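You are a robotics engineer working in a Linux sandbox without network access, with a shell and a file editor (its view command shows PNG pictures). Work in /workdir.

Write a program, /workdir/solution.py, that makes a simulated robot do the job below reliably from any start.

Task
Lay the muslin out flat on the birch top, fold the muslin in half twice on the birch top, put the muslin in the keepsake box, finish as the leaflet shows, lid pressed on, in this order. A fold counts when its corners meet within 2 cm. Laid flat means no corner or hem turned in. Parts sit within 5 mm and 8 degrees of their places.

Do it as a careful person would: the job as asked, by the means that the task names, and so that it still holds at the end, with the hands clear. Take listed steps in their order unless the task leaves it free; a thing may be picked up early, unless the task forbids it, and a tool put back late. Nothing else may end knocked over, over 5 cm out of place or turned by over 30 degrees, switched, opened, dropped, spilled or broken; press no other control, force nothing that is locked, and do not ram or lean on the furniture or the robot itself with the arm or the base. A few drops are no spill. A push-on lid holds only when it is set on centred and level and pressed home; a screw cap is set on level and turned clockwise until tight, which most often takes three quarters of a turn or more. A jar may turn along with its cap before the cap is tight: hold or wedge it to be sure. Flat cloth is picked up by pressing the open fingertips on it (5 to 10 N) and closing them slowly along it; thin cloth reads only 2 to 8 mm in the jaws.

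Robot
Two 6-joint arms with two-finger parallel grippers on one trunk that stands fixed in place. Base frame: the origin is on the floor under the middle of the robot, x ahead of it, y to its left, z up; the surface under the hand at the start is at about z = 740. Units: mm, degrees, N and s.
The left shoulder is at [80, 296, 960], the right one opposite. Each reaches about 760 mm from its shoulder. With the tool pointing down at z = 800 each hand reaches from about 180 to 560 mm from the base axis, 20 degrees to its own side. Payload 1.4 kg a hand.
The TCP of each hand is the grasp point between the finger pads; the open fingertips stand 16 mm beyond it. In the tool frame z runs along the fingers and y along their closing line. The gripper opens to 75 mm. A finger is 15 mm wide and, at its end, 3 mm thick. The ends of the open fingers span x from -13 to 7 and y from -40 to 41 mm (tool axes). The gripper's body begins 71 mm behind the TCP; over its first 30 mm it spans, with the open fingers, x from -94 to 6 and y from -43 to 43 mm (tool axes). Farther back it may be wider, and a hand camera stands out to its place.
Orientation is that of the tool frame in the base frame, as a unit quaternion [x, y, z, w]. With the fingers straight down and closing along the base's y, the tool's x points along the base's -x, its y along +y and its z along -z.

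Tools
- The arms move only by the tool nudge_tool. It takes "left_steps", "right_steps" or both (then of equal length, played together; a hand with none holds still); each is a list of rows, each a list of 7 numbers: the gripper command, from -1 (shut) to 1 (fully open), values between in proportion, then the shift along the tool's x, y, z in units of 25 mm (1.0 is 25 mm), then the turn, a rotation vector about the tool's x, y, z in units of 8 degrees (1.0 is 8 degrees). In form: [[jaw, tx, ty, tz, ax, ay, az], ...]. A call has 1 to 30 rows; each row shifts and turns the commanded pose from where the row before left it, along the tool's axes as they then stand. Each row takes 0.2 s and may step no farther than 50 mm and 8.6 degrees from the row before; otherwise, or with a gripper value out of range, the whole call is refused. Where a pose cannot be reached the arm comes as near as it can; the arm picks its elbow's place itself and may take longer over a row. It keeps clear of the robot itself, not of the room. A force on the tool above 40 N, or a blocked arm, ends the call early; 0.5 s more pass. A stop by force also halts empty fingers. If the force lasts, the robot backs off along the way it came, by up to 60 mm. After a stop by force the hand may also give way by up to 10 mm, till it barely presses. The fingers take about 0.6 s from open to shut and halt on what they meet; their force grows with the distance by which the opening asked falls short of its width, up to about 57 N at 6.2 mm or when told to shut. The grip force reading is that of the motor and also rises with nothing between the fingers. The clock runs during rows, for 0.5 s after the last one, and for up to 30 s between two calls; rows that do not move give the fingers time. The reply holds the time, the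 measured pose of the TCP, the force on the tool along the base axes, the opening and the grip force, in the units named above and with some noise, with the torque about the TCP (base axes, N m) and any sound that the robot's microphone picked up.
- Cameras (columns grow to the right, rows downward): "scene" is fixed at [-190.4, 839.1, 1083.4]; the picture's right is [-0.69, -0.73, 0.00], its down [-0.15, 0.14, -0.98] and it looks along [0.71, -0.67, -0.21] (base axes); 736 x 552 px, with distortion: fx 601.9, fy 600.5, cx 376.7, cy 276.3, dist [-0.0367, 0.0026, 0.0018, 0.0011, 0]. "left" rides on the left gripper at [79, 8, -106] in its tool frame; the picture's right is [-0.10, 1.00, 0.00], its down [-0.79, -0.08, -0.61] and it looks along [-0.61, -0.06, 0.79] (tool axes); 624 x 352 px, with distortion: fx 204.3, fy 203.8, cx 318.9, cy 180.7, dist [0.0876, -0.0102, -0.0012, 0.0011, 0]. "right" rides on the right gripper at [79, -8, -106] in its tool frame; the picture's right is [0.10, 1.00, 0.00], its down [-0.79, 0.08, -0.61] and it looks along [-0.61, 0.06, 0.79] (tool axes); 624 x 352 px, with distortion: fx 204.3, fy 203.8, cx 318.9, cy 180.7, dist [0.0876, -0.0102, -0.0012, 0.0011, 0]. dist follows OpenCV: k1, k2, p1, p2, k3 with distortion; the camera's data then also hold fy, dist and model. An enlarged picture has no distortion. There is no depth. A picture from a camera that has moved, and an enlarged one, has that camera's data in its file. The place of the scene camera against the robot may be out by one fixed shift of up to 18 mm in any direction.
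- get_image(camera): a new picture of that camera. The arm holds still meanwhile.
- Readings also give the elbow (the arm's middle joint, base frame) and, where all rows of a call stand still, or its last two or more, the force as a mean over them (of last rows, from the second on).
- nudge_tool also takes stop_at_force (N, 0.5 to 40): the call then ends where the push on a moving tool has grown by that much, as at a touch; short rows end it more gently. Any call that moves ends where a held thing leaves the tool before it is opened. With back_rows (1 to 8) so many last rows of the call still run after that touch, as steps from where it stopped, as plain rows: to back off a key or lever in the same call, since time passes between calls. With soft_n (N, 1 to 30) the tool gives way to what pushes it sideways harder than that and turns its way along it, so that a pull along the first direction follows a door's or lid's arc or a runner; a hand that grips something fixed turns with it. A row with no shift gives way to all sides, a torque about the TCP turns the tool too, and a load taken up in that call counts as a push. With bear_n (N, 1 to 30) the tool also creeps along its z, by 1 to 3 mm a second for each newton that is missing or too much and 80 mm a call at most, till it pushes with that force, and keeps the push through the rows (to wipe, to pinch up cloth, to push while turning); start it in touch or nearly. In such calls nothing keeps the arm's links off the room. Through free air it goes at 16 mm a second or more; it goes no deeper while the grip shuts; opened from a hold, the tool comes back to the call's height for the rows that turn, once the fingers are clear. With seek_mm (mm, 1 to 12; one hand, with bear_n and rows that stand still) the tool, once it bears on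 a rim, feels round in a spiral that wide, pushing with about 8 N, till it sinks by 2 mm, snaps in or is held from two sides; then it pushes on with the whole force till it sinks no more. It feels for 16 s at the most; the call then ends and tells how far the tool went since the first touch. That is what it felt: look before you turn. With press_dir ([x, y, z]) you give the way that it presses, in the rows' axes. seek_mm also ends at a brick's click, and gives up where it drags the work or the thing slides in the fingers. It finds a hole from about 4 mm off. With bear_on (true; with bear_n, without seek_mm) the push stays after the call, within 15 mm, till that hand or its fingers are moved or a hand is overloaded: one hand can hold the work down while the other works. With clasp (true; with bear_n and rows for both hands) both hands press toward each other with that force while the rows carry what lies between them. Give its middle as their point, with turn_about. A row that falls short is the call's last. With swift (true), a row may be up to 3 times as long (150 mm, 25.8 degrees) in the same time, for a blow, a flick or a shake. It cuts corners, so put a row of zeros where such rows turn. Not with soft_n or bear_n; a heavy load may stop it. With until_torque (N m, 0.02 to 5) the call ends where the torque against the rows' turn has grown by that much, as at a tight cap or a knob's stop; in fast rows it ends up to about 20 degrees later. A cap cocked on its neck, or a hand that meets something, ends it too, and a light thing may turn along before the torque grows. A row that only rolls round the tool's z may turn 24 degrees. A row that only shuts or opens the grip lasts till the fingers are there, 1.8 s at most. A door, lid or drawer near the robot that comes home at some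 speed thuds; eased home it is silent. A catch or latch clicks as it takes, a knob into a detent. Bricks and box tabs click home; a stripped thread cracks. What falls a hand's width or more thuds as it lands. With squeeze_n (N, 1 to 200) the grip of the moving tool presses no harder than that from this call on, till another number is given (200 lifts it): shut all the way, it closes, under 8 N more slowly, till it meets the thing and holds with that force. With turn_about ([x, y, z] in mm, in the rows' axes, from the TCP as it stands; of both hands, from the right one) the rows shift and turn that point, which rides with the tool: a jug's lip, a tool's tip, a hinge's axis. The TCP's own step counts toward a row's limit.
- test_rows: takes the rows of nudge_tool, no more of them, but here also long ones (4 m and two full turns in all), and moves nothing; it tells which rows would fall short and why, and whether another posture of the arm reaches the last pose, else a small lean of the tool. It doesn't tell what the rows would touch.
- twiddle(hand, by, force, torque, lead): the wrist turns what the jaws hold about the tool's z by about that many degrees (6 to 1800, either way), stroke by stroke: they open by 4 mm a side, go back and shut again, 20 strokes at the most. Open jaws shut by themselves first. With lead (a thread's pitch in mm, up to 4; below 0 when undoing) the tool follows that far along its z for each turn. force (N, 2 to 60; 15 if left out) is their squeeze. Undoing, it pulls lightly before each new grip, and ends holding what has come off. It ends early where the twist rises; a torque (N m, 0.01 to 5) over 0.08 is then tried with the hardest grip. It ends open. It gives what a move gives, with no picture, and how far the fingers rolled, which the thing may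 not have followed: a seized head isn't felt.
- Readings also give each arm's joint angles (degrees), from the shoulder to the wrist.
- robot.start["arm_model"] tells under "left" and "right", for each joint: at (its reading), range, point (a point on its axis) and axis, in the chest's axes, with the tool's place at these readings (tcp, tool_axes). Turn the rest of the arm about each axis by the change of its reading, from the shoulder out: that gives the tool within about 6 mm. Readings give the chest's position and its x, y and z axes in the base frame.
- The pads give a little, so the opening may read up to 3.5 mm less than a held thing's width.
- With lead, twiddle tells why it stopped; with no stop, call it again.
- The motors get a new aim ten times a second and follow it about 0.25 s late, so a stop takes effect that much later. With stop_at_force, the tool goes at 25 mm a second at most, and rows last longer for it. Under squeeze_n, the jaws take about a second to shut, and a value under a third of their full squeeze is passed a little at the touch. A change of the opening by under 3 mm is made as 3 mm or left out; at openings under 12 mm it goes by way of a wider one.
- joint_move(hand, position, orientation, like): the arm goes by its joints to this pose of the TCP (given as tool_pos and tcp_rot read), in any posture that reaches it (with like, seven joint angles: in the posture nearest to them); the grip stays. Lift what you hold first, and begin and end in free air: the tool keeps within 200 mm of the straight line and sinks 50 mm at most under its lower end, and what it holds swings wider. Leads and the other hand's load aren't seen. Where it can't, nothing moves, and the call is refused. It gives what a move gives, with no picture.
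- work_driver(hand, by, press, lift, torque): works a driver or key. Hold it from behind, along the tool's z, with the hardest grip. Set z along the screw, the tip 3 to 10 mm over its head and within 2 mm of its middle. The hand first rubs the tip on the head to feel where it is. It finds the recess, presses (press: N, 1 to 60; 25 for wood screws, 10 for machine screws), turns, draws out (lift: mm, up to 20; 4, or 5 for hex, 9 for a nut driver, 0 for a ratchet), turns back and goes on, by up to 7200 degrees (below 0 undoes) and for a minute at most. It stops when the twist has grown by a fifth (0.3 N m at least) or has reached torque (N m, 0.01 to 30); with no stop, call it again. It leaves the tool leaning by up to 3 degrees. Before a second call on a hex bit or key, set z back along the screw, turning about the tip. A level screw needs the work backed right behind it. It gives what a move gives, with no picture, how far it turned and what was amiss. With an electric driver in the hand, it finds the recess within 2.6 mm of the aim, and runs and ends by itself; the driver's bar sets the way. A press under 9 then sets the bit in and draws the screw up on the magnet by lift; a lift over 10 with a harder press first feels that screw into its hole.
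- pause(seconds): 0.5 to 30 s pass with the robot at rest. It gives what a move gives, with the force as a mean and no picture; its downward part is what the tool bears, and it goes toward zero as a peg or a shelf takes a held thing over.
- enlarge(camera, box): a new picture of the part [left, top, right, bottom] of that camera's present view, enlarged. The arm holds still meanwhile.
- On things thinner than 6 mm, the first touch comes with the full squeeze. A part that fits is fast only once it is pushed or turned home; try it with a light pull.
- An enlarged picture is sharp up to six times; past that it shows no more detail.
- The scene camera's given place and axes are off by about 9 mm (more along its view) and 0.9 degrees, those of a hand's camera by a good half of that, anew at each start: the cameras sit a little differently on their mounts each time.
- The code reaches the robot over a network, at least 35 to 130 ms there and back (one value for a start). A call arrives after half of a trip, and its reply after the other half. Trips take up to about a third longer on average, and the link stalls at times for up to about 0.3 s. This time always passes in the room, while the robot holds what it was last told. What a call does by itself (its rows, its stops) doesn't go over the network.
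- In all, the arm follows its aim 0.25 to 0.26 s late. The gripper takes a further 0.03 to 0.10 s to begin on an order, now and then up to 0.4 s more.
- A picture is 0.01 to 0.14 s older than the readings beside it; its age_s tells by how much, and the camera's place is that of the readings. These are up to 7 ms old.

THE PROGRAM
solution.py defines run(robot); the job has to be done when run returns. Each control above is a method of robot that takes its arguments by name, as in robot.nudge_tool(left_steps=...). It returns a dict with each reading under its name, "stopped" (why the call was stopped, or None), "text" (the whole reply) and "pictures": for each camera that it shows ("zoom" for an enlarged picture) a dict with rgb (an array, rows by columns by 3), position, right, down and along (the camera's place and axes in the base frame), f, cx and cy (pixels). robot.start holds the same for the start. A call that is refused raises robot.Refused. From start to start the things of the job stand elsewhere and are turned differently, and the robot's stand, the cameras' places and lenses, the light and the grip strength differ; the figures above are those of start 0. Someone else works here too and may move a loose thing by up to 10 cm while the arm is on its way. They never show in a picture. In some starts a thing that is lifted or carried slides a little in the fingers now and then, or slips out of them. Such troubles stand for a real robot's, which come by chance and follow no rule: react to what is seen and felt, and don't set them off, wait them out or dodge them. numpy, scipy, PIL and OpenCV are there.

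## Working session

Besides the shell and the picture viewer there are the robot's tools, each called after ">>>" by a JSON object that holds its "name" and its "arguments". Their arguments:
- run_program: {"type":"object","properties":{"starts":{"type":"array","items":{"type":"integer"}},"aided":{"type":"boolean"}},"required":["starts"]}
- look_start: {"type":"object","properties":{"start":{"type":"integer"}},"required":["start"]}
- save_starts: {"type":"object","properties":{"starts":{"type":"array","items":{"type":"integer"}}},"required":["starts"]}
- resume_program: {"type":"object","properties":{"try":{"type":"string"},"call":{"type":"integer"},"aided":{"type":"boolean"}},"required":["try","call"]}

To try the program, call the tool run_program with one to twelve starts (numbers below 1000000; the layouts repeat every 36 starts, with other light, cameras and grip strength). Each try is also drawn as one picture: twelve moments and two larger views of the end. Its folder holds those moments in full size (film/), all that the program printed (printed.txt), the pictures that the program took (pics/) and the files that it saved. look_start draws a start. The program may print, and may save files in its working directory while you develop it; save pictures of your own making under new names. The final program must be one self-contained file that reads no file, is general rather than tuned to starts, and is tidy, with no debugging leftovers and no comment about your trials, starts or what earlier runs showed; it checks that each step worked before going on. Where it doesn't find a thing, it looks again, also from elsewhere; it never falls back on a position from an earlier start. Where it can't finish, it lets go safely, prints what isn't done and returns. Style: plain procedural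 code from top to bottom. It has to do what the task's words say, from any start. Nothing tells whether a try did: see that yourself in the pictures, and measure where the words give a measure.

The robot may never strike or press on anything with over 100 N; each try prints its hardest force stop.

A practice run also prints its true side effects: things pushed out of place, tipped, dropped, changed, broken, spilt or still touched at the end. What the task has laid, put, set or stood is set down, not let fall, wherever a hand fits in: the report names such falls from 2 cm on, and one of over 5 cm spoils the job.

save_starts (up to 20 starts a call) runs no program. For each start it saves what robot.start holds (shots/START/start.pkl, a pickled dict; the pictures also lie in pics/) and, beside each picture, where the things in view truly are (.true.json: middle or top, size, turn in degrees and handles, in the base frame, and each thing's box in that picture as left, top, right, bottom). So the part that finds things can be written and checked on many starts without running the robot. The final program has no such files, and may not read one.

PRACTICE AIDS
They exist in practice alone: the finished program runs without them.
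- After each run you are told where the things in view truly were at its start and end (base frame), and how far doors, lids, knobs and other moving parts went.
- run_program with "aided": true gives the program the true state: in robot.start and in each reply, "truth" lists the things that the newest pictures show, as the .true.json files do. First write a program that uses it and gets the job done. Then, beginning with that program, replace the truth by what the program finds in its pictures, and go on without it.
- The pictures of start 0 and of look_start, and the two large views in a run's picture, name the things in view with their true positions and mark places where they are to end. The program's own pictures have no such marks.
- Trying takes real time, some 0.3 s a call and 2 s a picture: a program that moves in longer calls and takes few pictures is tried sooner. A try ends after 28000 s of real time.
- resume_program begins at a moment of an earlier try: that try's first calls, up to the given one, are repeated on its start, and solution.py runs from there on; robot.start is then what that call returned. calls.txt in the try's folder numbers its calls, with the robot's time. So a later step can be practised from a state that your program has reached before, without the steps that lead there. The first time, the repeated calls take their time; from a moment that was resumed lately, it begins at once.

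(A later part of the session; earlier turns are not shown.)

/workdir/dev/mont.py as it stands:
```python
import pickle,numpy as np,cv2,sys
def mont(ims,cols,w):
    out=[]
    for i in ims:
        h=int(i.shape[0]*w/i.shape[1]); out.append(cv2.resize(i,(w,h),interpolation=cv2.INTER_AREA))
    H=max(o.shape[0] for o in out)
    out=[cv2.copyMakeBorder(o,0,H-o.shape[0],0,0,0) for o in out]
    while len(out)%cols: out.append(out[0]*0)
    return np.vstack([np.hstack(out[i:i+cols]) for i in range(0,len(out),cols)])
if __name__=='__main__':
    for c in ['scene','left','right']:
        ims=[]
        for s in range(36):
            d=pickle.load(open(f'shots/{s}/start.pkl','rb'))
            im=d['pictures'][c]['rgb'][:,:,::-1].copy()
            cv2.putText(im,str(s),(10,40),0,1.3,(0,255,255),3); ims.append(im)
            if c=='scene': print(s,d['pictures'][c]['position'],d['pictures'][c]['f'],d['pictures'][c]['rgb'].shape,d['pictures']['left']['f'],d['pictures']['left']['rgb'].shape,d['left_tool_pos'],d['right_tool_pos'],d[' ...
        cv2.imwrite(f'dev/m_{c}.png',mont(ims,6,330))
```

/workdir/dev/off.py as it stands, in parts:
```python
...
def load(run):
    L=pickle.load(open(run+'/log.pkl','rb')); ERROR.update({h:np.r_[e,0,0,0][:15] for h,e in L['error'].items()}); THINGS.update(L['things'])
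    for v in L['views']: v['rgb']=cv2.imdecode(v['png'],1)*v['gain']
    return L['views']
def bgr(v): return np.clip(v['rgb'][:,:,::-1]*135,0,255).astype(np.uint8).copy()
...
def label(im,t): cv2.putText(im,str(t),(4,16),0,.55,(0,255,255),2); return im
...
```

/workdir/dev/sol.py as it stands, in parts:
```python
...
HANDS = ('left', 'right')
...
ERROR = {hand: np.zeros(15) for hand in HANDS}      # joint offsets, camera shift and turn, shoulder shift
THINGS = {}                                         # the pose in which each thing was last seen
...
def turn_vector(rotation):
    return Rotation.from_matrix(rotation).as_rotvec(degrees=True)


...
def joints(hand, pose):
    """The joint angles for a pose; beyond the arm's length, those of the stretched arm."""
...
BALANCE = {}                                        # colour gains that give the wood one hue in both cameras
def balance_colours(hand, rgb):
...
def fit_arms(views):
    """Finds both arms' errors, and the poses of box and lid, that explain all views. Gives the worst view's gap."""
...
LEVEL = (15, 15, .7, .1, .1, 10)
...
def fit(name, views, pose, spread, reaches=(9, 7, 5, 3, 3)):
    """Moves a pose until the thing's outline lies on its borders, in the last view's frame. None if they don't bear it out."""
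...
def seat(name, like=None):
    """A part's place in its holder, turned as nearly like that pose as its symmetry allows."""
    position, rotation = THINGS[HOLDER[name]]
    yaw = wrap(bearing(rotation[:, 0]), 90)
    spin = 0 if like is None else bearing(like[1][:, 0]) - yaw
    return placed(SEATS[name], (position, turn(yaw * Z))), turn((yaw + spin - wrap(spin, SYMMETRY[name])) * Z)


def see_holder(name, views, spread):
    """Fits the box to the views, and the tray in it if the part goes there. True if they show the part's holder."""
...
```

>>> {"name": "run_program", "arguments": {"starts": [154,157,160,162,163,165,167,169,170,172,173,175]}}

```text
start 154: the program ran to its end; ended at 2145 s after 1633 calls; force stops 1, the hardest at 40 N; side effects: none; picture: runs/132_start154/film.png
truly, at the start (base frame, mm): muslin middle [463.0, 54.0, 761.0], its own corners [[390.0, 97.0, 749.0], [410.0, 12.0, 741.0], [514.0, 1.0, 786.0], [470.0, 131.0, 741.0]], 20% lying open; birch top top [536.0, -5.0, 740.0], turned -90.0 degrees; keepsake box inside top [375.0, 315.0, 744.0], turned -90.0 degrees; little tray middle [591.0, -220.0, 756.0], turned -86.0 degrees; tooth tin middle [588.0, -398.0, 756.0], turned -64.0 degrees; toy brick middle [497.0, -404.0, 756.0], turned 149.0 degrees; keepsake lid middle [418.0, -239.0, 769.0], turned -86.0 degrees; keepsake box middle [375.0, 315.0, 775.0], turned -90.0 degrees; lid board middle [468.0, -260.0, 743.0], turned -86.0 degrees
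truly, at the end (base frame, mm): muslin middle [349.0, 87.0, 749.0], its own corners [[314.0, 230.0, 744.0], [402.0, 185.0, 754.0], [460.0, -32.0, 765.0], [339.0, -3.0, 741.0]], 50% lying open; birch top top [536.0, -5.0, 740.0], turned -90.0 degrees; keepsake box inside top [538.0, 559.0, 744.0], turned -90.0 degrees; little tray middle [591.0, -220.0, 756.0], turned -86.0 degrees; tooth tin middle [588.0, -398.0, 756.0], turned -64.0 degrees; toy brick middle [497.0, -404.0, 756.0], turned 149.0 degrees; keepsake lid middle [311.0, -241.0, 769.0], turned -90.0 degrees; room light switch middle [300.0, -483.0, 1150.0], slid to -0.0 (shut 0.0, open 4.0); lid board middle [468.0, -260.0, 743.0], turned -86.0 degrees; keepsake box middle [538.0, 559.0, 775.0], turned -90.0 degrees
truly, parts that move: room light switch slides from 0 (shut) to 4 (open) mm: -0 at the start, -0 to -0 on the way, -0 at the end
Stopped, because the muslin does not lie flat. Not in place: muslin, tray, tin, brick, lid.

start 157: the program ran to its end; ended at 922 s after 781 calls; force stops 0; side effects: none; picture: runs/132_start157/film.png
truly, at the start (base frame, mm): muslin middle [485.0, 45.0, 759.0], its own corners [[396.0, 64.0, 747.0], [437.0, -2.0, 741.0], [545.0, -30.0, 742.0], [504.0, 133.0, 741.0]], 22% lying open; birch top top [536.0, -5.0, 740.0], turned -90.0 degrees; keepsake box inside top [375.0, 315.0, 744.0], turned -90.0 degrees; little tray middle [591.0, -236.0, 756.0], turned -92.0 degrees; tooth tin middle [558.0, -413.0, 756.0], turned 14.0 degrees; toy brick middle [388.0, -386.0, 758.0], turned -66.0 degrees; keepsake lid middle [415.0, -204.0, 769.0], turned 13.0 degrees; room light switch middle [300.0, -483.0, 1150.0], slid to -0.0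 (shut 0.0, open 4.0); keepsake box middle [375.0, 315.0, 775.0], turned -90.0 degrees; lid board middle [465.0, -265.0, 743.0], turned -92.0 degrees
truly, at the end (base frame, mm): birch top top [536.0, -5.0, 740.0], turned -90.0 degrees; keepsake lid middle [389.0, 332.0, 818.0], turned 0.0 degrees; keepsake box middle [389.0, 332.0, 775.0], turned -90.0 degrees; room light switch middle [300.0, -483.0, 1150.0], slid to -0.0 (shut 0.0, open 4.0); lid board middle [465.0, -265.0, 743.0], turned -92.0 degrees
truly, parts that move: room light switch slides from 0 (shut) to 4 (open) mm: -0 at the start, -0 to -0 on the way, -0 at the end
231 s: the muslin lies flat.
260 s: the muslin is folded once.
350 s: the muslin is folded twice.
524 s: the muslin is in the box.
641 s: the tray is in its place.
740 s: the tin is in its place.
827 s: the brick is in its place.
922 s: the lid is in its place.
Done: the muslin is folded, the box is packed and its lid is pressed on.

start 160: the program ran to its end; ended at 1146 s after 939 calls; force stops 0; side effects: none; picture: runs/132_start160/film.png
truly, at the start (base frame, mm): muslin middle [489.0, 46.0, 761.0], its own corners [[403.0, 66.0, 745.0], [440.0, 1.0, 741.0], [566.0, -9.0, 742.0], [494.0, 128.0, 741.0]], 24% lying open; birch top top [536.0, -5.0, 740.0], turned -90.0 degrees; keepsake box inside top [375.0, 315.0, 744.0], turned -90.0 degrees; little tray middle [570.0, -246.0, 756.0], turned -92.0 degrees; tooth tin middle [539.0, -412.0, 758.0], turned -157.0 degrees; toy brick middle [356.0, -399.0, 758.0], turned 177.0 degrees; keepsake lid middle [357.0, -167.0, 768.0], turned -3.0 degrees; keepsake box middle [375.0, 315.0, 775.0], turned -90.0 degrees; lid board middle [443.0, -275.0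, 743.0], turned -92.0 degrees
truly, at the end (base frame, mm): birch top top [536.0, -5.0, 740.0], turned -90.0 degrees; keepsake lid middle [387.0, 331.0, 818.0], turned 0.0 degrees; keepsake box middle [387.0, 331.0, 775.0], turned -90.0 degrees; lid board middle [443.0, -275.0, 743.0], turned -92.0 degrees
282 s: the muslin lies flat.
336 s: the muslin is folded once.
523 s: the muslin is folded twice.
700 s: the muslin is in the box.
825 s: the tray is in its place.
923 s: the tin is in its place.
1025 s: the brick is in its place.
1146 s: the lid is in its place.
Done: the muslin is folded, the box is packed and its lid is pressed on.

start 162: the program ran to its end; ended at 1504 s after 1224 calls; force stops 0; side effects: none; picture: runs/132_start162/film.png
truly, at the start (base frame, mm): muslin middle [524.0, 38.0, 762.0], its own corners [[455.0, 72.0, 741.0], [487.0, -14.0, 741.0], [573.0, -34.0, 800.0], [522.0, 155.0, 741.0]], 22% lying open; birch top top [536.0, -5.0, 740.0], turned -90.0 degrees; keepsake box inside top [375.0, 315.0, 744.0], turned -90.0 degrees; little tray middle [566.0, -243.0, 756.0], turned -90.0 degrees; tooth tin middle [599.0, -416.0, 757.0], turned -138.0 degrees; toy brick middle [409.0, -375.0, 758.0], turned -123.0 degrees; keepsake lid middle [360.0, -184.0, 768.0], turned 102.0 degrees; keepsake box middle [375.0, 315.0, 775.0], turned -90.0 degrees; lid board middle [440.0, -275.0, 743.0], turned -90.0 degrees
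truly, at the end (base frame, mm): muslin middle [366.0, 339.0, 748.0], its own corners [[298.0, 395.0, 758.0], [305.0, 382.0, 745.0], [298.0, 386.0, 772.0], [299.0, 393.0, 764.0]], 26% lying open; birch top top [536.0, -5.0, 740.0], turned -90.0 degrees; keepsake box inside top [377.0, 319.0, 744.0], turned -90.0 degrees; little tray middle [450.0, 320.0, 786.0], turned -90.0 degrees; tooth tin middle [455.0, 319.0, 792.0], turned -105.0 degrees; toy brick middle [409.0, -375.0, 758.0], turned -123.0 degrees; keepsake lid middle [313.0, -227.0, 768.0], turned 90.0 degrees; keepsake box middle [377.0, 319.0, 775.0], turned -90.0 degrees; room light switch middle [300.0, -483.0, 1150.0], slid to -0.0 (shut 0.0, open 4.0); lid board middle [440.0, -275.0, 743.0], turned -90.0 degrees
truly, parts that move: room light switch slides from 0 (shut) to 4 (open) mm: -0 at the start, -0 to -0 on the way, -0 at the end
891 s: the muslin lies flat.
915 s: the muslin is folded once.
1022 s: the muslin is folded twice.
1189 s: the muslin is in the box.
1334 s: the tray is in its place.
Stopped, because the tin could not be moved. Not in place: tin, brick, lid.

start 163: the program ran to its end; ended at 1021 s after 897 calls; force stops 0; side effects: none; picture: runs/132_start163/film.png
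truly, at the start (base frame, mm): muslin middle [505.0, 48.0, 761.0], its own corners [[410.0, 57.0, 744.0], [427.0, -27.0, 741.0], [555.0, -32.0, 743.0], [517.0, 96.0, 752.0]], 23% lying open; birch top top [536.0, -5.0, 740.0], turned -90.0 degrees; keepsake box inside top [375.0, 315.0, 744.0], turned -90.0 degrees; little tray middle [587.0, -187.0, 756.0], turned -80.0 degrees; tooth tin middle [457.0, -418.0, 758.0], turned -97.0 degrees; toy brick middle [364.0, -399.0, 758.0], turned 96.0 degrees; keepsake lid middle [369.0, -249.0, 769.0], turned 91.0 degrees; room light switch middle [300.0, -483.0, 1150.0], slid to -0.0 (shut 0.0, open 4.0); keepsake box middle [375.0, 315.0, 775.0], turned -90.0 degrees; lid board middle [448.0, -290.0, 743.0], turned -93.0 degrees
truly, at the end (base frame, mm): birch top top [536.0, -5.0, 740.0], turned -90.0 degrees; keepsake lid middle [387.0, 327.0, 818.0], turned 90.0 degrees; keepsake box middle [387.0, 327.0, 775.0], turned -90.0 degrees; room light switch middle [300.0, -483.0, 1150.0], slid to -0.0 (shut 0.0, open 4.0); lid board middle [448.0, -290.0, 743.0], turned -93.0 degrees
truly, parts that move: room light switch slides from 0 (shut) to 4 (open) mm: -0 at the start, -0 to -0 on the way, -0 at the end; pink kit box left back ear turns from 90 (shut) to 0 (open) degrees: 0 at the start, 0 to 0 on the way, 0 at the end; pink kit box left lid wing turns from 90 (shut) to 0 (open) degrees: 0 at the start, 0 to 0 on the way, 0 at the end; pink kit box lid flap turns from 90 (shut) to 0 (open) degrees: 0 at the start, 0 to 0 on the way, 0 at the end; pink kit box left front ear turns from 90 (shut) to 0 (open) degrees: -0 at the start, -0 to -0 on the way, -0 at the end; pink kit box left side turns from 90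 (shut) to 0 (open) degrees: -0 at the start, -0 to -0 on the way, -0 at the end; pink kit box back wall turns from 90 (shut) to 0 (open) degrees: -0 at the start, -0 to -0 on the way, -0 at the end; pink kit box lid turns from 90 (shut) to 0 (open) degrees: -0 at the start, -0 to -0 on the way, -0 at the end
262 s: the muslin lies flat.
295 s: the muslin is folded once.
447 s: the muslin is folded twice.
617 s: the muslin is in the box.
748 s: the tray is in its place.
838 s: the tin is in its place.
924 s: the brick is in its place.
1020 s: the lid is in its place.
Done: the muslin is folded, the box is packed and its lid is pressed on.

start 165: the program ran to its end; ended at 1346 s after 1127 calls; force stops 0; side effects: none; picture: runs/132_start165/film.png
truly, at the start (base frame, mm): muslin middle [438.0, 39.0, 758.0], its own corners [[351.0, 66.0, 744.0], [399.0, 20.0, 741.0], [499.0, -2.0, 743.0], [472.0, 142.0, 741.0]], 24% lying open; birch top top [536.0, -5.0, 740.0], turned -90.0 degrees; keepsake box inside top [375.0, 315.0, 744.0], turned -90.0 degrees; little tray middle [582.0, -219.0, 756.0], turned -85.0 degrees; tooth tin middle [404.0, -397.0, 758.0], turned -92.0 degrees; toy brick middle [530.0, -366.0, 758.0], turned 89.0 degrees; keepsake lid middle [401.0, -205.0, 769.0], turned -87.0 degrees; keepsake box middle [375.0, 315.0, 775.0], turned -90.0 degrees; lid board middle [459.0, -261.0, 743.0], turned -85.0 degrees
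truly, at the end (base frame, mm): birch top top [536.0, -5.0, 740.0], turned -90.0 degrees; keepsake lid middle [386.0, 329.0, 818.0], turned -89.0 degrees; keepsake box middle [386.0, 329.0, 775.0], turned -90.0 degrees; lid board middle [459.0, -261.0, 743.0], turned -85.0 degrees
316 s: the muslin lies flat.
590 s: the muslin lies flat.
620 s: the muslin is folded once.
750 s: the muslin is folded twice.
903 s: the muslin is in the box.
1023 s: the tray is in its place.
1116 s: the tin is in its place.
1245 s: the brick is in its place.
1346 s: the lid is in its place.
Done: the muslin is folded, the box is packed and its lid is pressed on.

start 167: the program ran to its end; ended at 1103 s after 967 calls; force stops 0; side effects: none; picture: runs/132_start167/film.png
truly, at the start (base frame, mm): muslin middle [514.0, 36.0, 760.0], its own corners [[420.0, 51.0, 746.0], [469.0, -14.0, 741.0], [594.0, -5.0, 742.0], [529.0, 127.0, 740.0]], 23% lying open; birch top top [536.0, -5.0, 740.0], turned -90.0 degrees; keepsake box inside top [375.0, 315.0, 744.0], turned -90.0 degrees; little tray middle [560.0, -224.0, 756.0], turned -92.0 degrees; tooth tin middle [559.0, -388.0, 758.0], turned -82.0 degrees; toy brick middle [362.0, -454.0, 756.0], turned 43.0 degrees; keepsake lid middle [371.0, -279.0, 769.0], turned -82.0 degrees; keepsake box middle [375.0, 315.0, 775.0], turned -90.0 degrees; lid board middle [422.0, -297.0, 743.0], turned -82.0 degrees
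truly, at the end (base frame, mm): birch top top [536.0, -5.0, 740.0], turned -90.0 degrees; keepsake lid middle [382.0, 328.0, 818.0], turned -89.0 degrees; keepsake box middle [382.0, 328.0, 775.0], turned -89.0 degrees; room light switch middle [300.0, -483.0, 1150.0], slid to -0.0 (shut 0.0, open 4.0); lid board middle [423.0, -297.0, 743.0], turned -82.0 degrees
truly, parts that move: room light switch slides from 0 (shut) to 4 (open) mm: -0 at the start, -0 to -0 on the way, -0 at the end
278 s: the muslin lies flat.
312 s: the muslin is folded once.
401 s: the muslin is folded twice.
576 s: the muslin is in the box.
814 s: the tray is in its place.
908 s: the tin is in its place.
1001 s: the brick is in its place.
1103 s: the lid is in its place.
Done: the muslin is folded, the box is packed and its lid is pressed on.

start 169: the program ran to its end; ended at 1717 s after 1371 calls; force stops 0; side effects: none; picture: runs/132_start169/film.png
truly, at the start (base frame, mm): muslin middle [497.0, 37.0, 761.0], its own corners [[400.0, 56.0, 745.0], [435.0, 4.0, 741.0], [544.0, -53.0, 742.0], [495.0, 80.0, 764.0]], 24% lying open; birch top top [536.0, -5.0, 740.0], turned -90.0 degrees; keepsake box inside top [375.0, 315.0, 744.0], turned -90.0 degrees; little tray middle [584.0, -210.0, 756.0], turned -84.0 degrees; tooth tin middle [569.0, -388.0, 757.0], turned -112.0 degrees; toy brick middle [438.0, -394.0, 758.0], turned 26.0 degrees; keepsake lid middle [412.0, -237.0, 769.0], turned -84.0 degrees; room light switch middle [300.0, -483.0, 1150.0], slid to -0.0 (shut 0.0, open 4.0); keepsake box middle [375.0, 315.0, 775.0], turned -90.0 degrees; lid board middle [462.0, -256.0, 743.0], turned -84.0 degrees
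truly, at the end (base frame, mm): birch top top [536.0, -5.0, 740.0], turned -90.0 degrees; keepsake lid middle [387.0, 328.0, 818.0], turned -89.0 degrees; keepsake box middle [387.0, 328.0, 775.0], turned -89.0 degrees; room light switch middle [300.0, -483.0, 1150.0], slid to -0.0 (shut 0.0, open 4.0); lid board middle [462.0, -256.0, 743.0], turned -84.0 degrees
truly, parts that move: room light switch slides from 0 (shut) to 4 (open) mm: -0 at the start, -0 to -0 on the way, -0 at the end
1041 s: the muslin lies flat.
1069 s: the muslin is folded once.
1157 s: the muslin is folded twice.
1314 s: the muslin is in the box.
1429 s: the tray is in its place.
1522 s: the tin is in its place.
1624 s: the brick is in its place.
1717 s: the lid is in its place.
Done: the muslin is folded, the box is packed and its lid is pressed on.

start 170: the program ran to its end; ended at 1327 s after 1114 calls; force stops 0; side effects: none; picture: runs/132_start170/film.png
truly, at the start (base frame, mm): muslin middle [486.0, 31.0, 763.0], its own corners [[399.0, 41.0, 744.0], [445.0, -4.0, 741.0], [539.0, -44.0, 748.0], [494.0, 129.0, 743.0]], 21% lying open; birch top top [536.0, -5.0, 740.0], turned -90.0 degrees; keepsake box inside top [375.0, 315.0, 744.0], turned -90.0 degrees; little tray middle [599.0, -212.0, 755.0], turned 87.0 degrees; tooth tin middle [599.0, -374.0, 757.0], turned -76.0 degrees; toy brick middle [502.0, -390.0, 758.0], turned -15.0 degrees; keepsake lid middle [388.0, -153.0, 769.0], turned 66.0 degrees; room light switch middle [300.0, -483.0, 1150.0], slid to -0.0 (shut 0.0, open 4.0); keepsake box middle [375.0, 315.0, 775.0], turned -90.0 degrees; lid board middle [433.0, -262.0, 743.0], turned -90.0 degrees
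truly, at the end (base frame, mm): birch top top [536.0, -5.0, 740.0], turned -90.0 degrees; keepsake lid middle [386.0, 329.0, 818.0], turned 91.0 degrees; keepsake box middle [386.0, 329.0, 775.0], turned -89.0 degrees; room light switch middle [300.0, -483.0, 1150.0], slid to -0.0 (shut 0.0, open 4.0); lid board middle [433.0, -262.0, 743.0], turned -90.0 degrees
truly, parts that move: room light switch slides from 0 (shut) to 4 (open) mm: -0 at the start, -0 to -0 on the way, -0 at the end; pink kit box left back ear turns from 90 (shut) to 0 (open) degrees: 0 at the start, 0 to 0 on the way, 0 at the end; pink kit box left lid wing turns from 90 (shut) to 0 (open) degrees: 0 at the start, 0 to 0 on the way, 0 at the end; pink kit box lid flap turns from 90 (shut) to 0 (open) degrees: 0 at the start, 0 to 0 on the way, 0 at the end; pink kit box back wall turns from 90 (shut) to 0 (open) degrees: -0 at the start, -0 to -0 on the way, -0 at the end; pink kit box lid turns from 90 (shut) to 0 (open) degrees: -0 at the start, -0 to -0 on the way, -0 at the end; pink kit box right lid wing turns from 90 (shut) to 0 (open) degrees: 0 at the start, 0 to 0 on the way, 0 at the end
509 s: the muslin lies flat.
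535 s: the muslin is folded once.
650 s: the muslin is folded twice.
807 s: the muslin is in the box.
1020 s: the tray is in its place.
1118 s: the tin is in its place.
1230 s: the brick is in its place.
1327 s: the lid is in its place.
Done: the muslin is folded, the box is packed and its lid is pressed on.

start 172: the program ran to its end; ended at 1726 s after 1377 calls; force stops 0; side effects: none; picture: runs/132_start172/film.png
truly, at the start (base frame, mm): muslin middle [449.0, 28.0, 760.0], its own corners [[362.0, 58.0, 741.0], [400.0, -21.0, 741.0], [509.0, -33.0, 741.0], [457.0, 123.0, 741.0]], 23% lying open; birch top top [536.0, -5.0, 740.0], turned -90.0 degrees; keepsake box inside top [375.0, 315.0, 744.0], turned -90.0 degrees; little tray middle [567.0, -259.0, 756.0], turned -89.0 degrees; tooth tin middle [564.0, -401.0, 758.0], turned -89.0 degrees; toy brick middle [508.0, -418.0, 758.0], turned 93.0 degrees; keepsake lid middle [377.0, -189.0, 769.0], turned -149.0 degrees; keepsake box middle [375.0, 315.0, 775.0], turned -90.0 degrees; lid board middle [441.0, -292.0, 743.0], turned -89.0 degrees
truly, at the end (base frame, mm): birch top top [536.0, -5.0, 740.0], turned -90.0 degrees; keepsake lid middle [386.0, 328.0, 818.0], turned -180.0 degrees; keepsake box middle [386.0, 328.0, 775.0], turned -90.0 degrees; lid board middle [441.0, -292.0, 743.0], turned -89.0 degrees
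291 s: the muslin lies flat.
410 s: the muslin lies flat.
798 s: the muslin lies flat.
1038 s: the muslin lies flat.
1067 s: the muslin is folded once.
1176 s: the muslin is folded twice.
1330 s: the muslin is in the box.
1445 s: the tray is in its place.
1537 s: the tin is in its place.
1624 s: the brick is in its place.
1726 s: the lid is in its place.
Done: the muslin is folded, the box is packed and its lid is pressed on.

start 173: the program ran to its end; ended at 2095 s after 1595 calls; force stops 0; side effects: none; picture: runs/132_start173/film.png
truly, at the start (base frame, mm): muslin middle [473.0, 27.0, 759.0], its own corners [[389.0, 49.0, 745.0], [432.0, -26.0, 741.0], [535.0, 10.0, 741.0], [506.0, 140.0, 741.0]], 24% lying open; birch top top [536.0, -5.0, 740.0], turned -90.0 degrees; keepsake box inside top [375.0, 315.0, 744.0], turned -90.0 degrees; little tray middle [608.0, -179.0, 755.0], turned -89.0 degrees; tooth tin middle [568.0, -394.0, 758.0], turned -88.0 degrees; toy brick middle [510.0, -414.0, 758.0], turned 73.0 degrees; keepsake lid middle [430.0, -158.0, 769.0], turned 174.0 degrees; keepsake box middle [375.0, 315.0, 775.0], turned -90.0 degrees; lid board middle [443.0, -288.0, 743.0], turned -88.0 degrees
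truly, at the end (base frame, mm): birch top top [536.0, -5.0, 740.0], turned -90.0 degrees; keepsake lid middle [384.0, 329.0, 818.0], turned 180.0 degrees; keepsake box middle [384.0, 329.0, 775.0], turned -90.0 degrees; room light switch middle [300.0, -483.0, 1150.0], slid to -0.0 (shut 0.0, open 4.0); lid board middle [443.0, -288.0, 743.0], turned -88.0 degrees
truly, parts that move: room light switch slides from 0 (shut) to 4 (open) mm: -0 at the start, -0 to -0 on the way, -0 at the end
523 s: the muslin lies flat.
548 s: the muslin is folded once.
682 s: the muslin is folded twice.
1361 s: the muslin lies flat.
1391 s: the muslin is folded once.
1500 s: the muslin is folded twice.
1653 s: the muslin is in the box.
1806 s: the tray is in its place.
1897 s: the tin is in its place.
1994 s: the brick is in its place.
2095 s: the lid is in its place.
Done: the muslin is folded, the box is packed and its lid is pressed on.

start 175: the program ran to its end; ended at 1313 s after 1089 calls; force stops 0; side effects: none; picture: runs/132_start175/film.png
truly, at the start (base frame, mm): muslin middle [441.0, 32.0, 762.0], its own corners [[361.0, 60.0, 741.0], [390.0, -15.0, 741.0], [501.0, -31.0, 741.0], [474.0, 121.0, 741.0]], 23% lying open; birch top top [536.0, -5.0, 740.0], turned -90.0 degrees; keepsake box inside top [375.0, 315.0, 744.0], turned -90.0 degrees; little tray middle [562.0, -208.0, 756.0], turned -82.0 degrees; tooth tin middle [590.0, -371.0, 758.0], turned -149.0 degrees; toy brick middle [471.0, -403.0, 752.0], turned 97.0 degrees; keepsake lid middle [390.0, -238.0, 769.0], turned -82.0 degrees; keepsake box middle [375.0, 315.0, 775.0], turned -90.0 degrees; lid board middle [441.0, -256.0, 743.0], turned -82.0 degrees
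truly, at the end (base frame, mm): birch top top [536.0, -5.0, 740.0], turned -90.0 degrees; keepsake lid middle [390.0, 328.0, 818.0], turned -90.0 degrees; keepsake box middle [390.0, 328.0, 775.0], turned -90.0 degrees; room light switch middle [300.0, -483.0, 1150.0], slid to -0.0 (shut 0.0, open 4.0); lid board middle [441.0, -256.0, 743.0], turned -82.0 degrees
truly, parts that move: room light switch slides from 0 (shut) to 4 (open) mm: -0 at the start, -0 to -0 on the way, -0 at the end
346 s: the muslin lies flat.
495 s: the muslin lies flat.
618 s: the muslin lies flat.
646 s: the muslin is folded once.
735 s: the muslin is folded twice.
889 s: the muslin is in the box.
1013 s: the tray is in its place.
1106 s: the tin is in its place.
1194 s: the brick is in its place.
1313 s: the lid is in its place.
Done: the muslin is folded, the box is packed and its lid is pressed on.
```

```bash
cd /workdir; ls runs/132_start162 runs/132_start162/film; tail -130 runs/132_start162/calls.txt | cut -c1-150 | awk '/get_image/ || NR%6==0'; ls runs/132_start162/pics | tail -40 | grep png | tr '\n' ' '; cat runs/132_start162/pics/1001_left.json 2>/dev/null | head -30; grep -n -i -E "force|stop" runs/132_start154/calls.txt | head -5
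```

```text
runs/132_start162:
calls.txt
film
film.png
pics
printed.txt
solution.py

runs/132_start162/film:
00_0s.png
01_46s.png
02_93s.png
03_137s.png
04_223s.png
05_343s.png
06_546s.png
07_711s.png
08_876s.png
09_1026s.png
10_1263s.png
11_1504s.png
1097 1368.6 s nudge_tool
1103 1378.9 s nudge_tool
1109 1383.4 s nudge_tool
1115 1388.9 s nudge_tool
1118 1392.8 s get_image
1120 1395.0 s get_image
1121 1397.9 s nudge_tool
1122 1398.0 s get_image
1124 1400.2 s get_image
1126 1401.9 s get_image
1127 1403.0 s nudge_tool
1133 1407.7 s nudge_tool
1139 1413.0 s nudge_tool
1140 1413.1 s get_image
1145 1419.3 s get_image
1148 1420.9 s get_image
1150 1421.8 s get_image
1151 1422.6 s nudge_tool
1153 1423.4 s get_image
1157 1426.6 s nudge_tool
1163 1431.2 s nudge_tool
1169 1436.5 s nudge_tool
1172 1439.2 s get_image
1174 1441.4 s get_image
1175 1443.7 s nudge_tool
1176 1443.7 s get_image
1178 1445.9 s get_image
1181 1449.5 s get_image
1183 1451.7 s get_image
1186 1456.0 s get_image
1187 1458.1 s nudge_tool
1188 1458.2 s get_image
1191 1464.1 s get_image
1193 1465.0 s get_image
1196 1470.7 s get_image
1198 1472.9 s get_image
1199 1475.1 s nudge_tool
1201 1477.0 s get_image
1203 1479.2 s get_image
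1205 1484.8 s nudge_tool
1207 1485.6 s get_image
1209 1487.0 s get_image
1211 1492.8 s nudge_tool
1212 1492.9 s get_image
1214 1495.1 s get_image
1217 1499.3 s nudge_tool
817_left.png 831_left.png 833_left.png 843_left.png 851_left.png 853_left.png 855_left.png 858_left.png 906_left.png 908_left.png 932_left.png 934_left.png 951_left.png 953_left.png 973_left.png 975_left.png 977_left.png 979_left.png 981_left.png 983_left.png 
```

View /workdir/runs/132_start162/film.png

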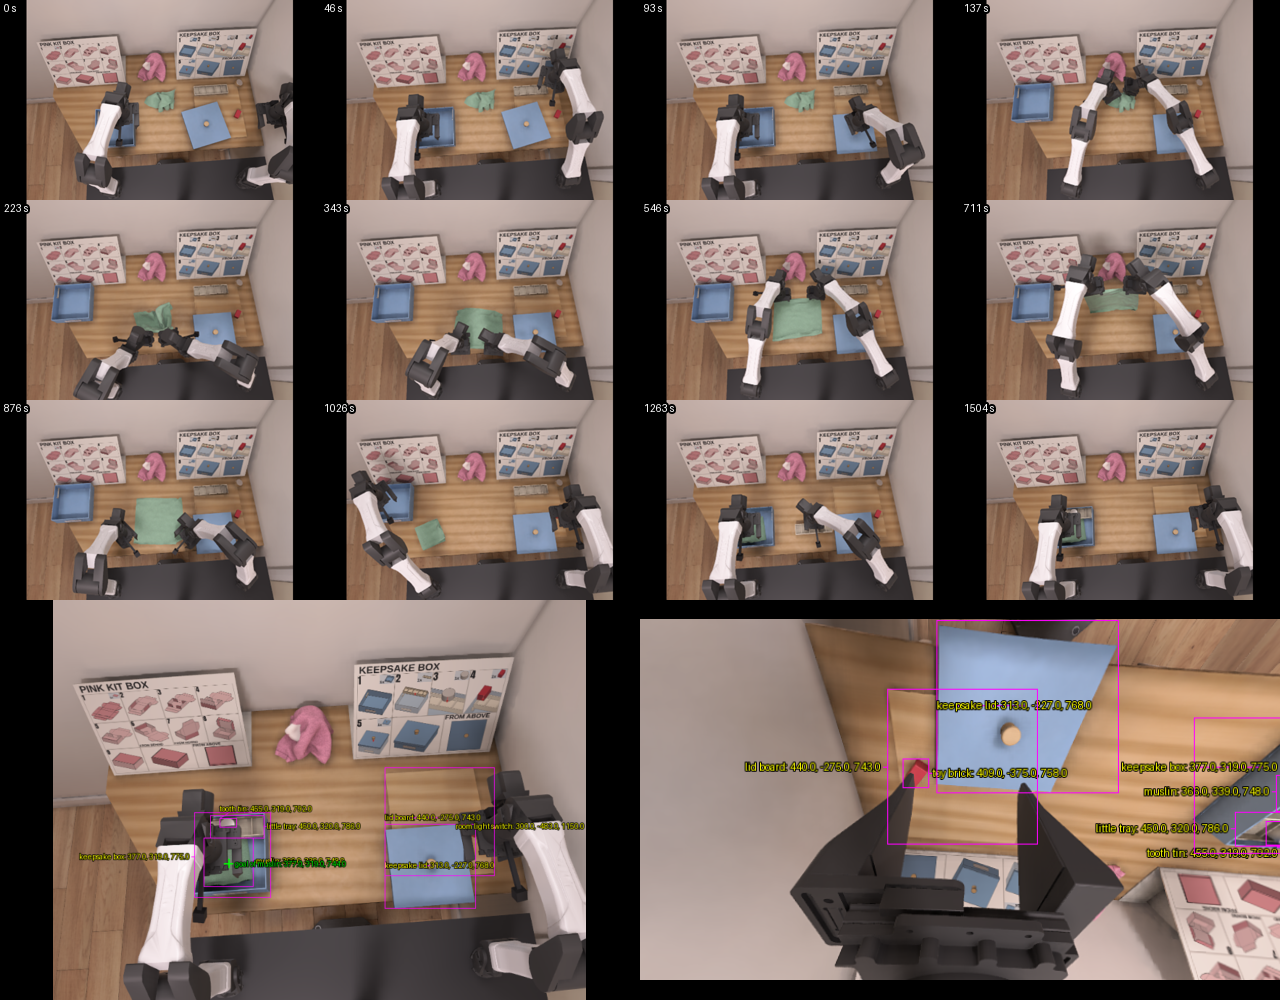

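```bash
cd /workdir/dev; cat ../runs/132_start162/pics/1172_left.json; echo; cat > un.py <<'E'
from off import *
import os,re
V0=pickle.load(open('../runs/131_start111/log.pkl','rb'))['views']; MT={h:next(v['mount'] for v in V0 if v['hand']==h) for h in HANDS}
def uview(r,call,hand):
    j=json.load(open(f'{r}/pics/{call:03d}_{hand}.json')); rgb=cv2.imread(f'{r}/pics/{call:03d}_{hand}.png')[:,:,::-1]
    axes=np.array([j['right'],j['down'],j['along']]).T; U,_,W=np.linalg.svd(axes@MT[hand][1].T); R=U@W; p=np.array(j['position'])-R@MT[hand][0]
    return {'hand':hand,'rgb':rgb*BALANCE[hand],'joints':joints(hand,(p,R)),'mount':MT[hand],'focal':np.array([j['f'],j.get('fy',j['f'])]),'centre':np.array([j['cx'],j['cy']]),'dist':np.array(j.get('dist',np.zeros(5)),float),'call':call}
def uload(r):
    for h in HANDS: balance_colours(h,cv2.imread(f'{r}/pics/000_{h}.png')[:,:,::-1]); ERROR[h]=np.zeros(15)
    P=sorted((int(f.split('_')[0]),f.split('_')[1][:-4]) for f in os.listdir(r+'/pics') if f.endswith('.png') and not f.startswith('000'))
    T={int(l.split()[0]):float(l.split()[1]) for l in open(r+'/calls.txt') if l[0].isdigit()}
    if os.path.exists(r+'/cal.pkl'): e,t=pickle.load(open(r+'/cal.pkl','rb')); ERROR.update(e); THINGS.update(t)
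    else: print('fit',fit_arms([uview(r,*p) for p in P[:14]])); pickle.dump((dict(ERROR),dict(THINGS)),open(r+'/cal.pkl','wb'))
    return P,T
def news(r): return [(float(m[0]),m[1]) for m in re.findall(r'(\d+) s: (.*)\.',open(r+'/printed.txt').read())]
if __name__=='__main__':
    for n in (111,114,138):
        V=pickle.load(open(f'../runs/131_start{n}/log.pkl','rb'))['views']; print(V[0]['mount'][0],V[0]['mount'][1].round(3).ravel())
    r='../runs/132_start162'; P,T=uload(r); print(THINGS['box'][0], len(P))
    THINGS['box']=np.array([377.,319,740]),np.eye(3); THINGS['tray']=seat('tray')
    for a,b in ((1172,1174),(1176,1178)):
        vs=[uview(r,c,'left') for c in (a,b)]; print(see_holder('tin',vs,LEVEL),THINGS['box'][0],THINGS['tray'][0]); goal=seat('tin'); seen=fit('tin',vs,goal,(3,3,4,6,6,4),(6,4,3,3))
        print(seen and (seen[0]-goal[0],turn_vector(seen[1]@goal[1].T)))
    cv2.imwrite('a.png',mont([label(bgr(uview(r,c,'left')),c) for c in (1140,1145,1148,1150,1153,1172,1174,1176)],2,690))
E
python un.py
```

```text
[  80.1    8.6 -106.7] [-0.1 -0.8 -0.6  1.  -0.1 -0.1 -0.  -0.6  0.8]
[  79.3    9.  -106.6] [-0.1 -0.8 -0.6  1.  -0.1 -0.1 -0.  -0.6  0.8]
[  78.6    7.5 -105.9] [-0.1 -0.8 -0.6  1.  -0.1 -0.1 -0.  -0.6  0.8]
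fit 0.17047704570054872
[374.5 317.4 739.8] 157
cat: ../runs/132_start162/pics/1172_left.json: No such file or directory
Traceback (most recent call last):
  File "/workdir/dev/un.py", line 22, in <module>
    vs=[uview(r,c,'left') for c in (a,b)]; print(see_holder('tin',vs,LEVEL),THINGS['box'][0],THINGS['tray'][0]); goal=seat('tin'); seen=fit('tin',vs,goal,(3,3,4,6,6,4),(6,4,3,3))
        ~~~~~^^^^^^^^^^^^
  File "/workdir/dev/un.py", line 5, in uview
    j=json.load(open(f'{r}/pics/{call:03d}_{hand}.json')); rgb=cv2.imread(f'{r}/pics/{call:03d}_{hand}.png')[:,:,::-1]
                ~~~~^^^^^^^^^^^^^^^^^^^^^^^^^^^^^^^^^^^^
FileNotFoundError: [Errno 2] No such file or directory: '../runs/132_start162/pics/1172_left.json'
```

View /workdir/dev/a.png

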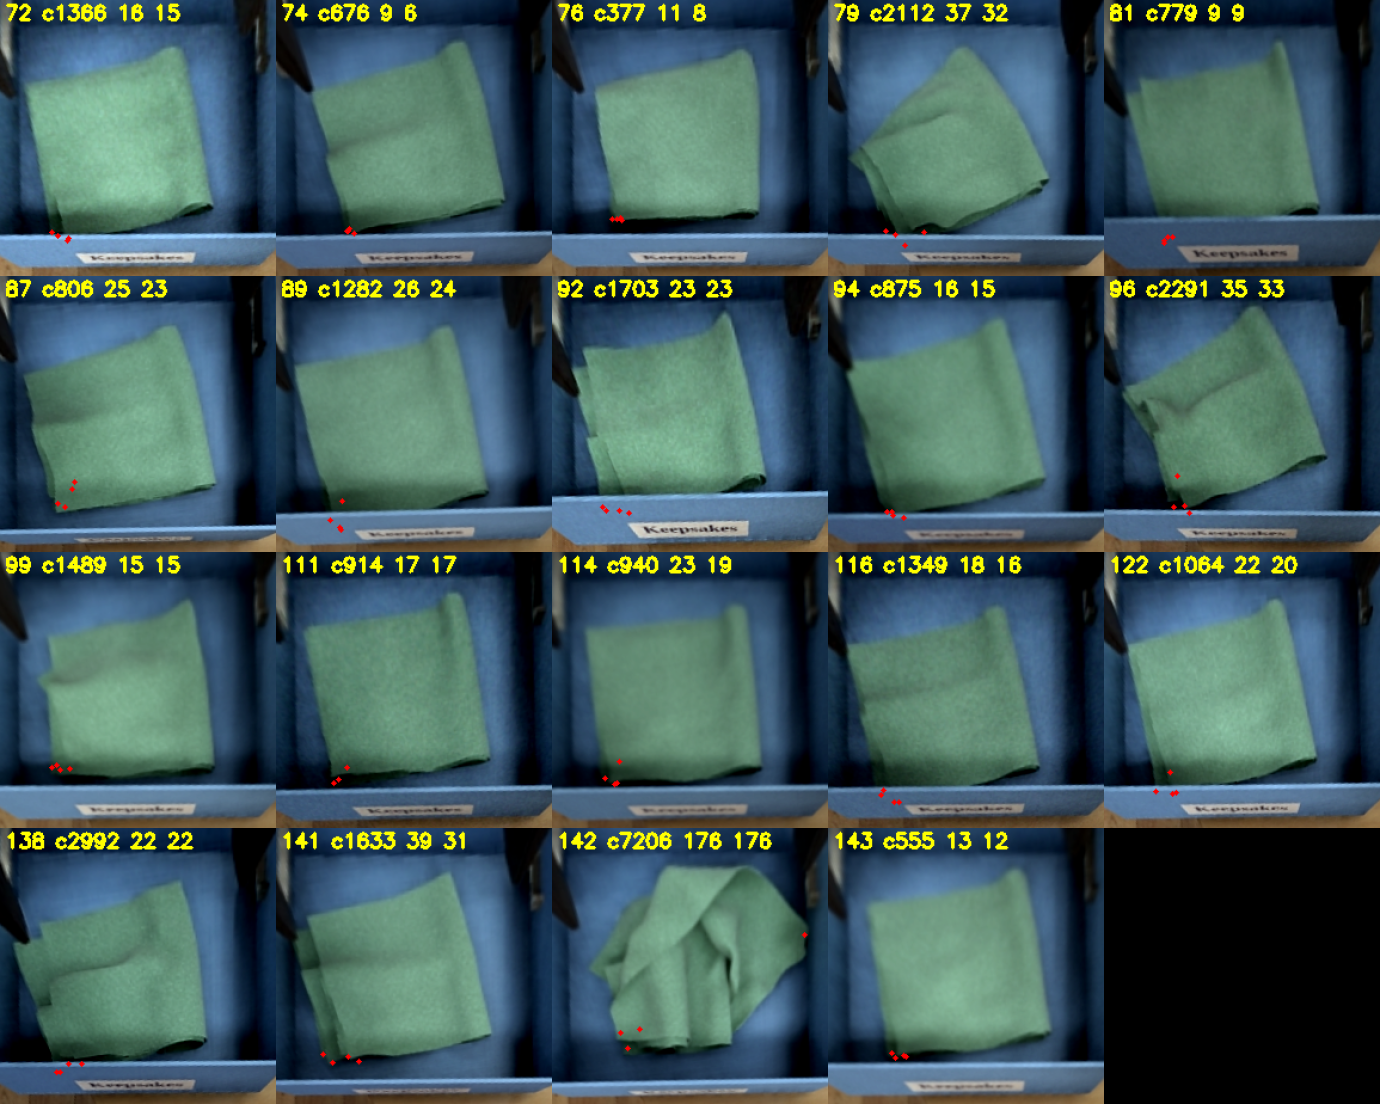

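```bash
cd /workdir; for s in 162 157 154 173; do echo; echo $s $(grep -c get_image runs/132_start$s/calls.txt); ls runs/132_start$s/pics | grep png | sed 's/.png//;s/_left/L/;s/_right/R/' | sort -n | tr '\n' ' '; done; cat runs/132_start162/pics/983_left.json
```

```text
162 157
000L 000R 000_scene 005L 007L 009L 012L 014L 017L 019L 023R 026R 028R 030R 033R 035R 037R 042R 044R 046R 049R 051R 053R 056R 058R 060R 063R 065R 103L 106L 126L 128L 132L 135L 136R 153L 154R 189L 190R 217L 218R 248L 249R 273L 274R 312L 313R 350L 351R 353L 354R 380L 381R 408L 409R 423L 424R 446L 447R 470L 471R 494L 495R 530L 531R 549L 550R 572L 573R 597L 598R 621L 622R 658L 659R 678L 679R 703L 704R 728L 729R 756L 757R 775L 776R 779L 782L 814L 817L 831L 833L 843L 851L 853L 855L 858L 906L 908L 932L 934L 951L 953L 973L 975L 977L 979L 981L 983L 1006L 1008L 1011R 1013R 1015R 1031R 1033R 1035R 1067L 1069L 1071L 1073L 1075L 1089L 1095L 1098L 1123L 1125L 1128R 1130R 1132R 1147R 1149R 1151R 1182L 1184L 1186L 1189L 1191L 1205L 1210L 1213L 1215L 1218L 1237L 1239L 1241L 1243L 1246L 1248L 1251L 1253L 1257R 1260R 1263L 1265L 1269L 1271L 1275R 1277R 1280L 1282L 
157 114
000L 000R 000_scene 005L 007L 009L 012L 014L 017L 019L 023R 026R 028R 030R 033R 035R 037R 042R 044R 046R 049R 051R 053R 056R 058R 060R 063R 065R 102L 105L 127L 129L 133L 135L 136R 166L 167R 197L 198R 217L 218R 237L 238R 242L 244L 278L 280L 291L 300L 302L 304L 306L 357L 359L 384L 386L 402L 404L 425L 427L 429L 431L 433L 435L 454L 456L 459R 461R 464R 496L 498L 500L 502L 504L 518L 522L 543L 545L 548R 550R 552R 584L 586L 588L 590L 593L 607L 613L 616L 619L 622L 646L 648L 651R 653R 655R 688L 690L 692L 694L 696L 710L 717L 734L 736L 739R 741R 743R 775L 777L 779L 781L 783L 797L 803L 835L 837L 
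154 151
000L 000R 000_scene 005L 007L 009L 012L 014L 017L 019L 023R 026R 028R 030R 033R 035R 037R 042R 044R 046R 049R 051R 053R 056R 058R 060R 083R 085R 087R 124L 127L 148L 151L 154L 157L 158R 176L 177R 204L 205R 223L 224R 257L 258R 282L 283R 307L 308R 331L 332R 357L 358R 383L 384R 401L 402R 426L 427R 454L 455R 480L 481R 505L 506R 529L 530R 545L 546R 569L 571R 608L 609R 642L 643R 661L 662R 684L 685R 721L 722R 746L 747R 772L 773R 796L 797R 833L 834R 871L 872R 890L 891R 908L 909R 929L 930R 967L 968R 989L 990R 1026L 1027R 1044L 1045R 1069L 1070R 1107L 1108R 1131L 1132R 1169L 1170R 1191L 1192R 1216L 1217R 1240L 1241R 1264L 1265R 1289L 1290R 1318L 1319R 1343L 1344R 1367L 1368R 1391L 1392R 1416L 1417R 1440L 1441R 1463L 1464R 1487L 1488R 1510L 1511R 1533L 1534R 1551L 1552R 1580L 1581R 1604L 1605R 1630L 1631R 1656L 1657R 1679L 1680R 
173 194
000L 000R 000_scene 005L 007L 009L 012L 014L 017L 019L 023R 026R 028R 030R 033R 035R 037R 042R 044R 046R 049R 051R 053R 056R 058R 061R 098L 101L 122L 124L 128L 130L 131R 166L 167R 192L 193R 220L 221R 244L 245R 270L 271R 294L 295R 318L 319R 342L 343R 366L 367R 383L 384R 409L 410R 427L 428R 446L 447R 450L 452L 485L 488L 502L 504L 523L 525L 535L 542L 544L 546L 548L 600L 602L 627L 629L 649L 651L 654L 656L 658L 660L 662L 664L 680L 682L 684L 687L 689L 690R 717L 718R 742L 743R 768L 769R 797L 798R 820L 821R 845L 846R 862L 863R 885L 886R 901L 902R 925L 926R 962L 963R 987L 988R 1022L 1023R 1041L 1042R 1045L 1047L 1079L 1081L 1094L 1096L 1107L 1114L 1116L 1118L 1120L 1169L 1171L 1195L 1197L 1218L 1220L 1222L 1224L 1226L 1228L 1249L 1251L 1254R 1256R 1258R 1275R 1277R 1279R 1314L 1316L 1318L 1320L 1322L 1336L 1342L 1345L 1348L 1370L 1372L 1375R 1377R 1379R 1410L 1412L 1414L 1416L 1418L 1432L 1438L 1441L 1460L 1462L 1465R 1467R 1469R 1502L 1504L 1506L 1508L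 1510L 1524L 1530L 1533L 1536L 1556L 1558L 1561R 1563R 1565R 1600L 1602L 1604L 1606L 1608L 1622L 1629L 1663L 1665L {"position": [362.1, 453.1, 1036.0], "right": [-0.503, 0.8627, 0.0519], "down": [0.5073, 0.2461, 0.8259], "along": [0.6998, 0.4417, -0.5614], "f": 204.3, "cx": 318.9, "cy": 180.7, "fy": 203.8, "dist": [0.0876, -0.0102, -0.0012, 0.0011, 0], "model": "radial", "age_s": 0.115}
```

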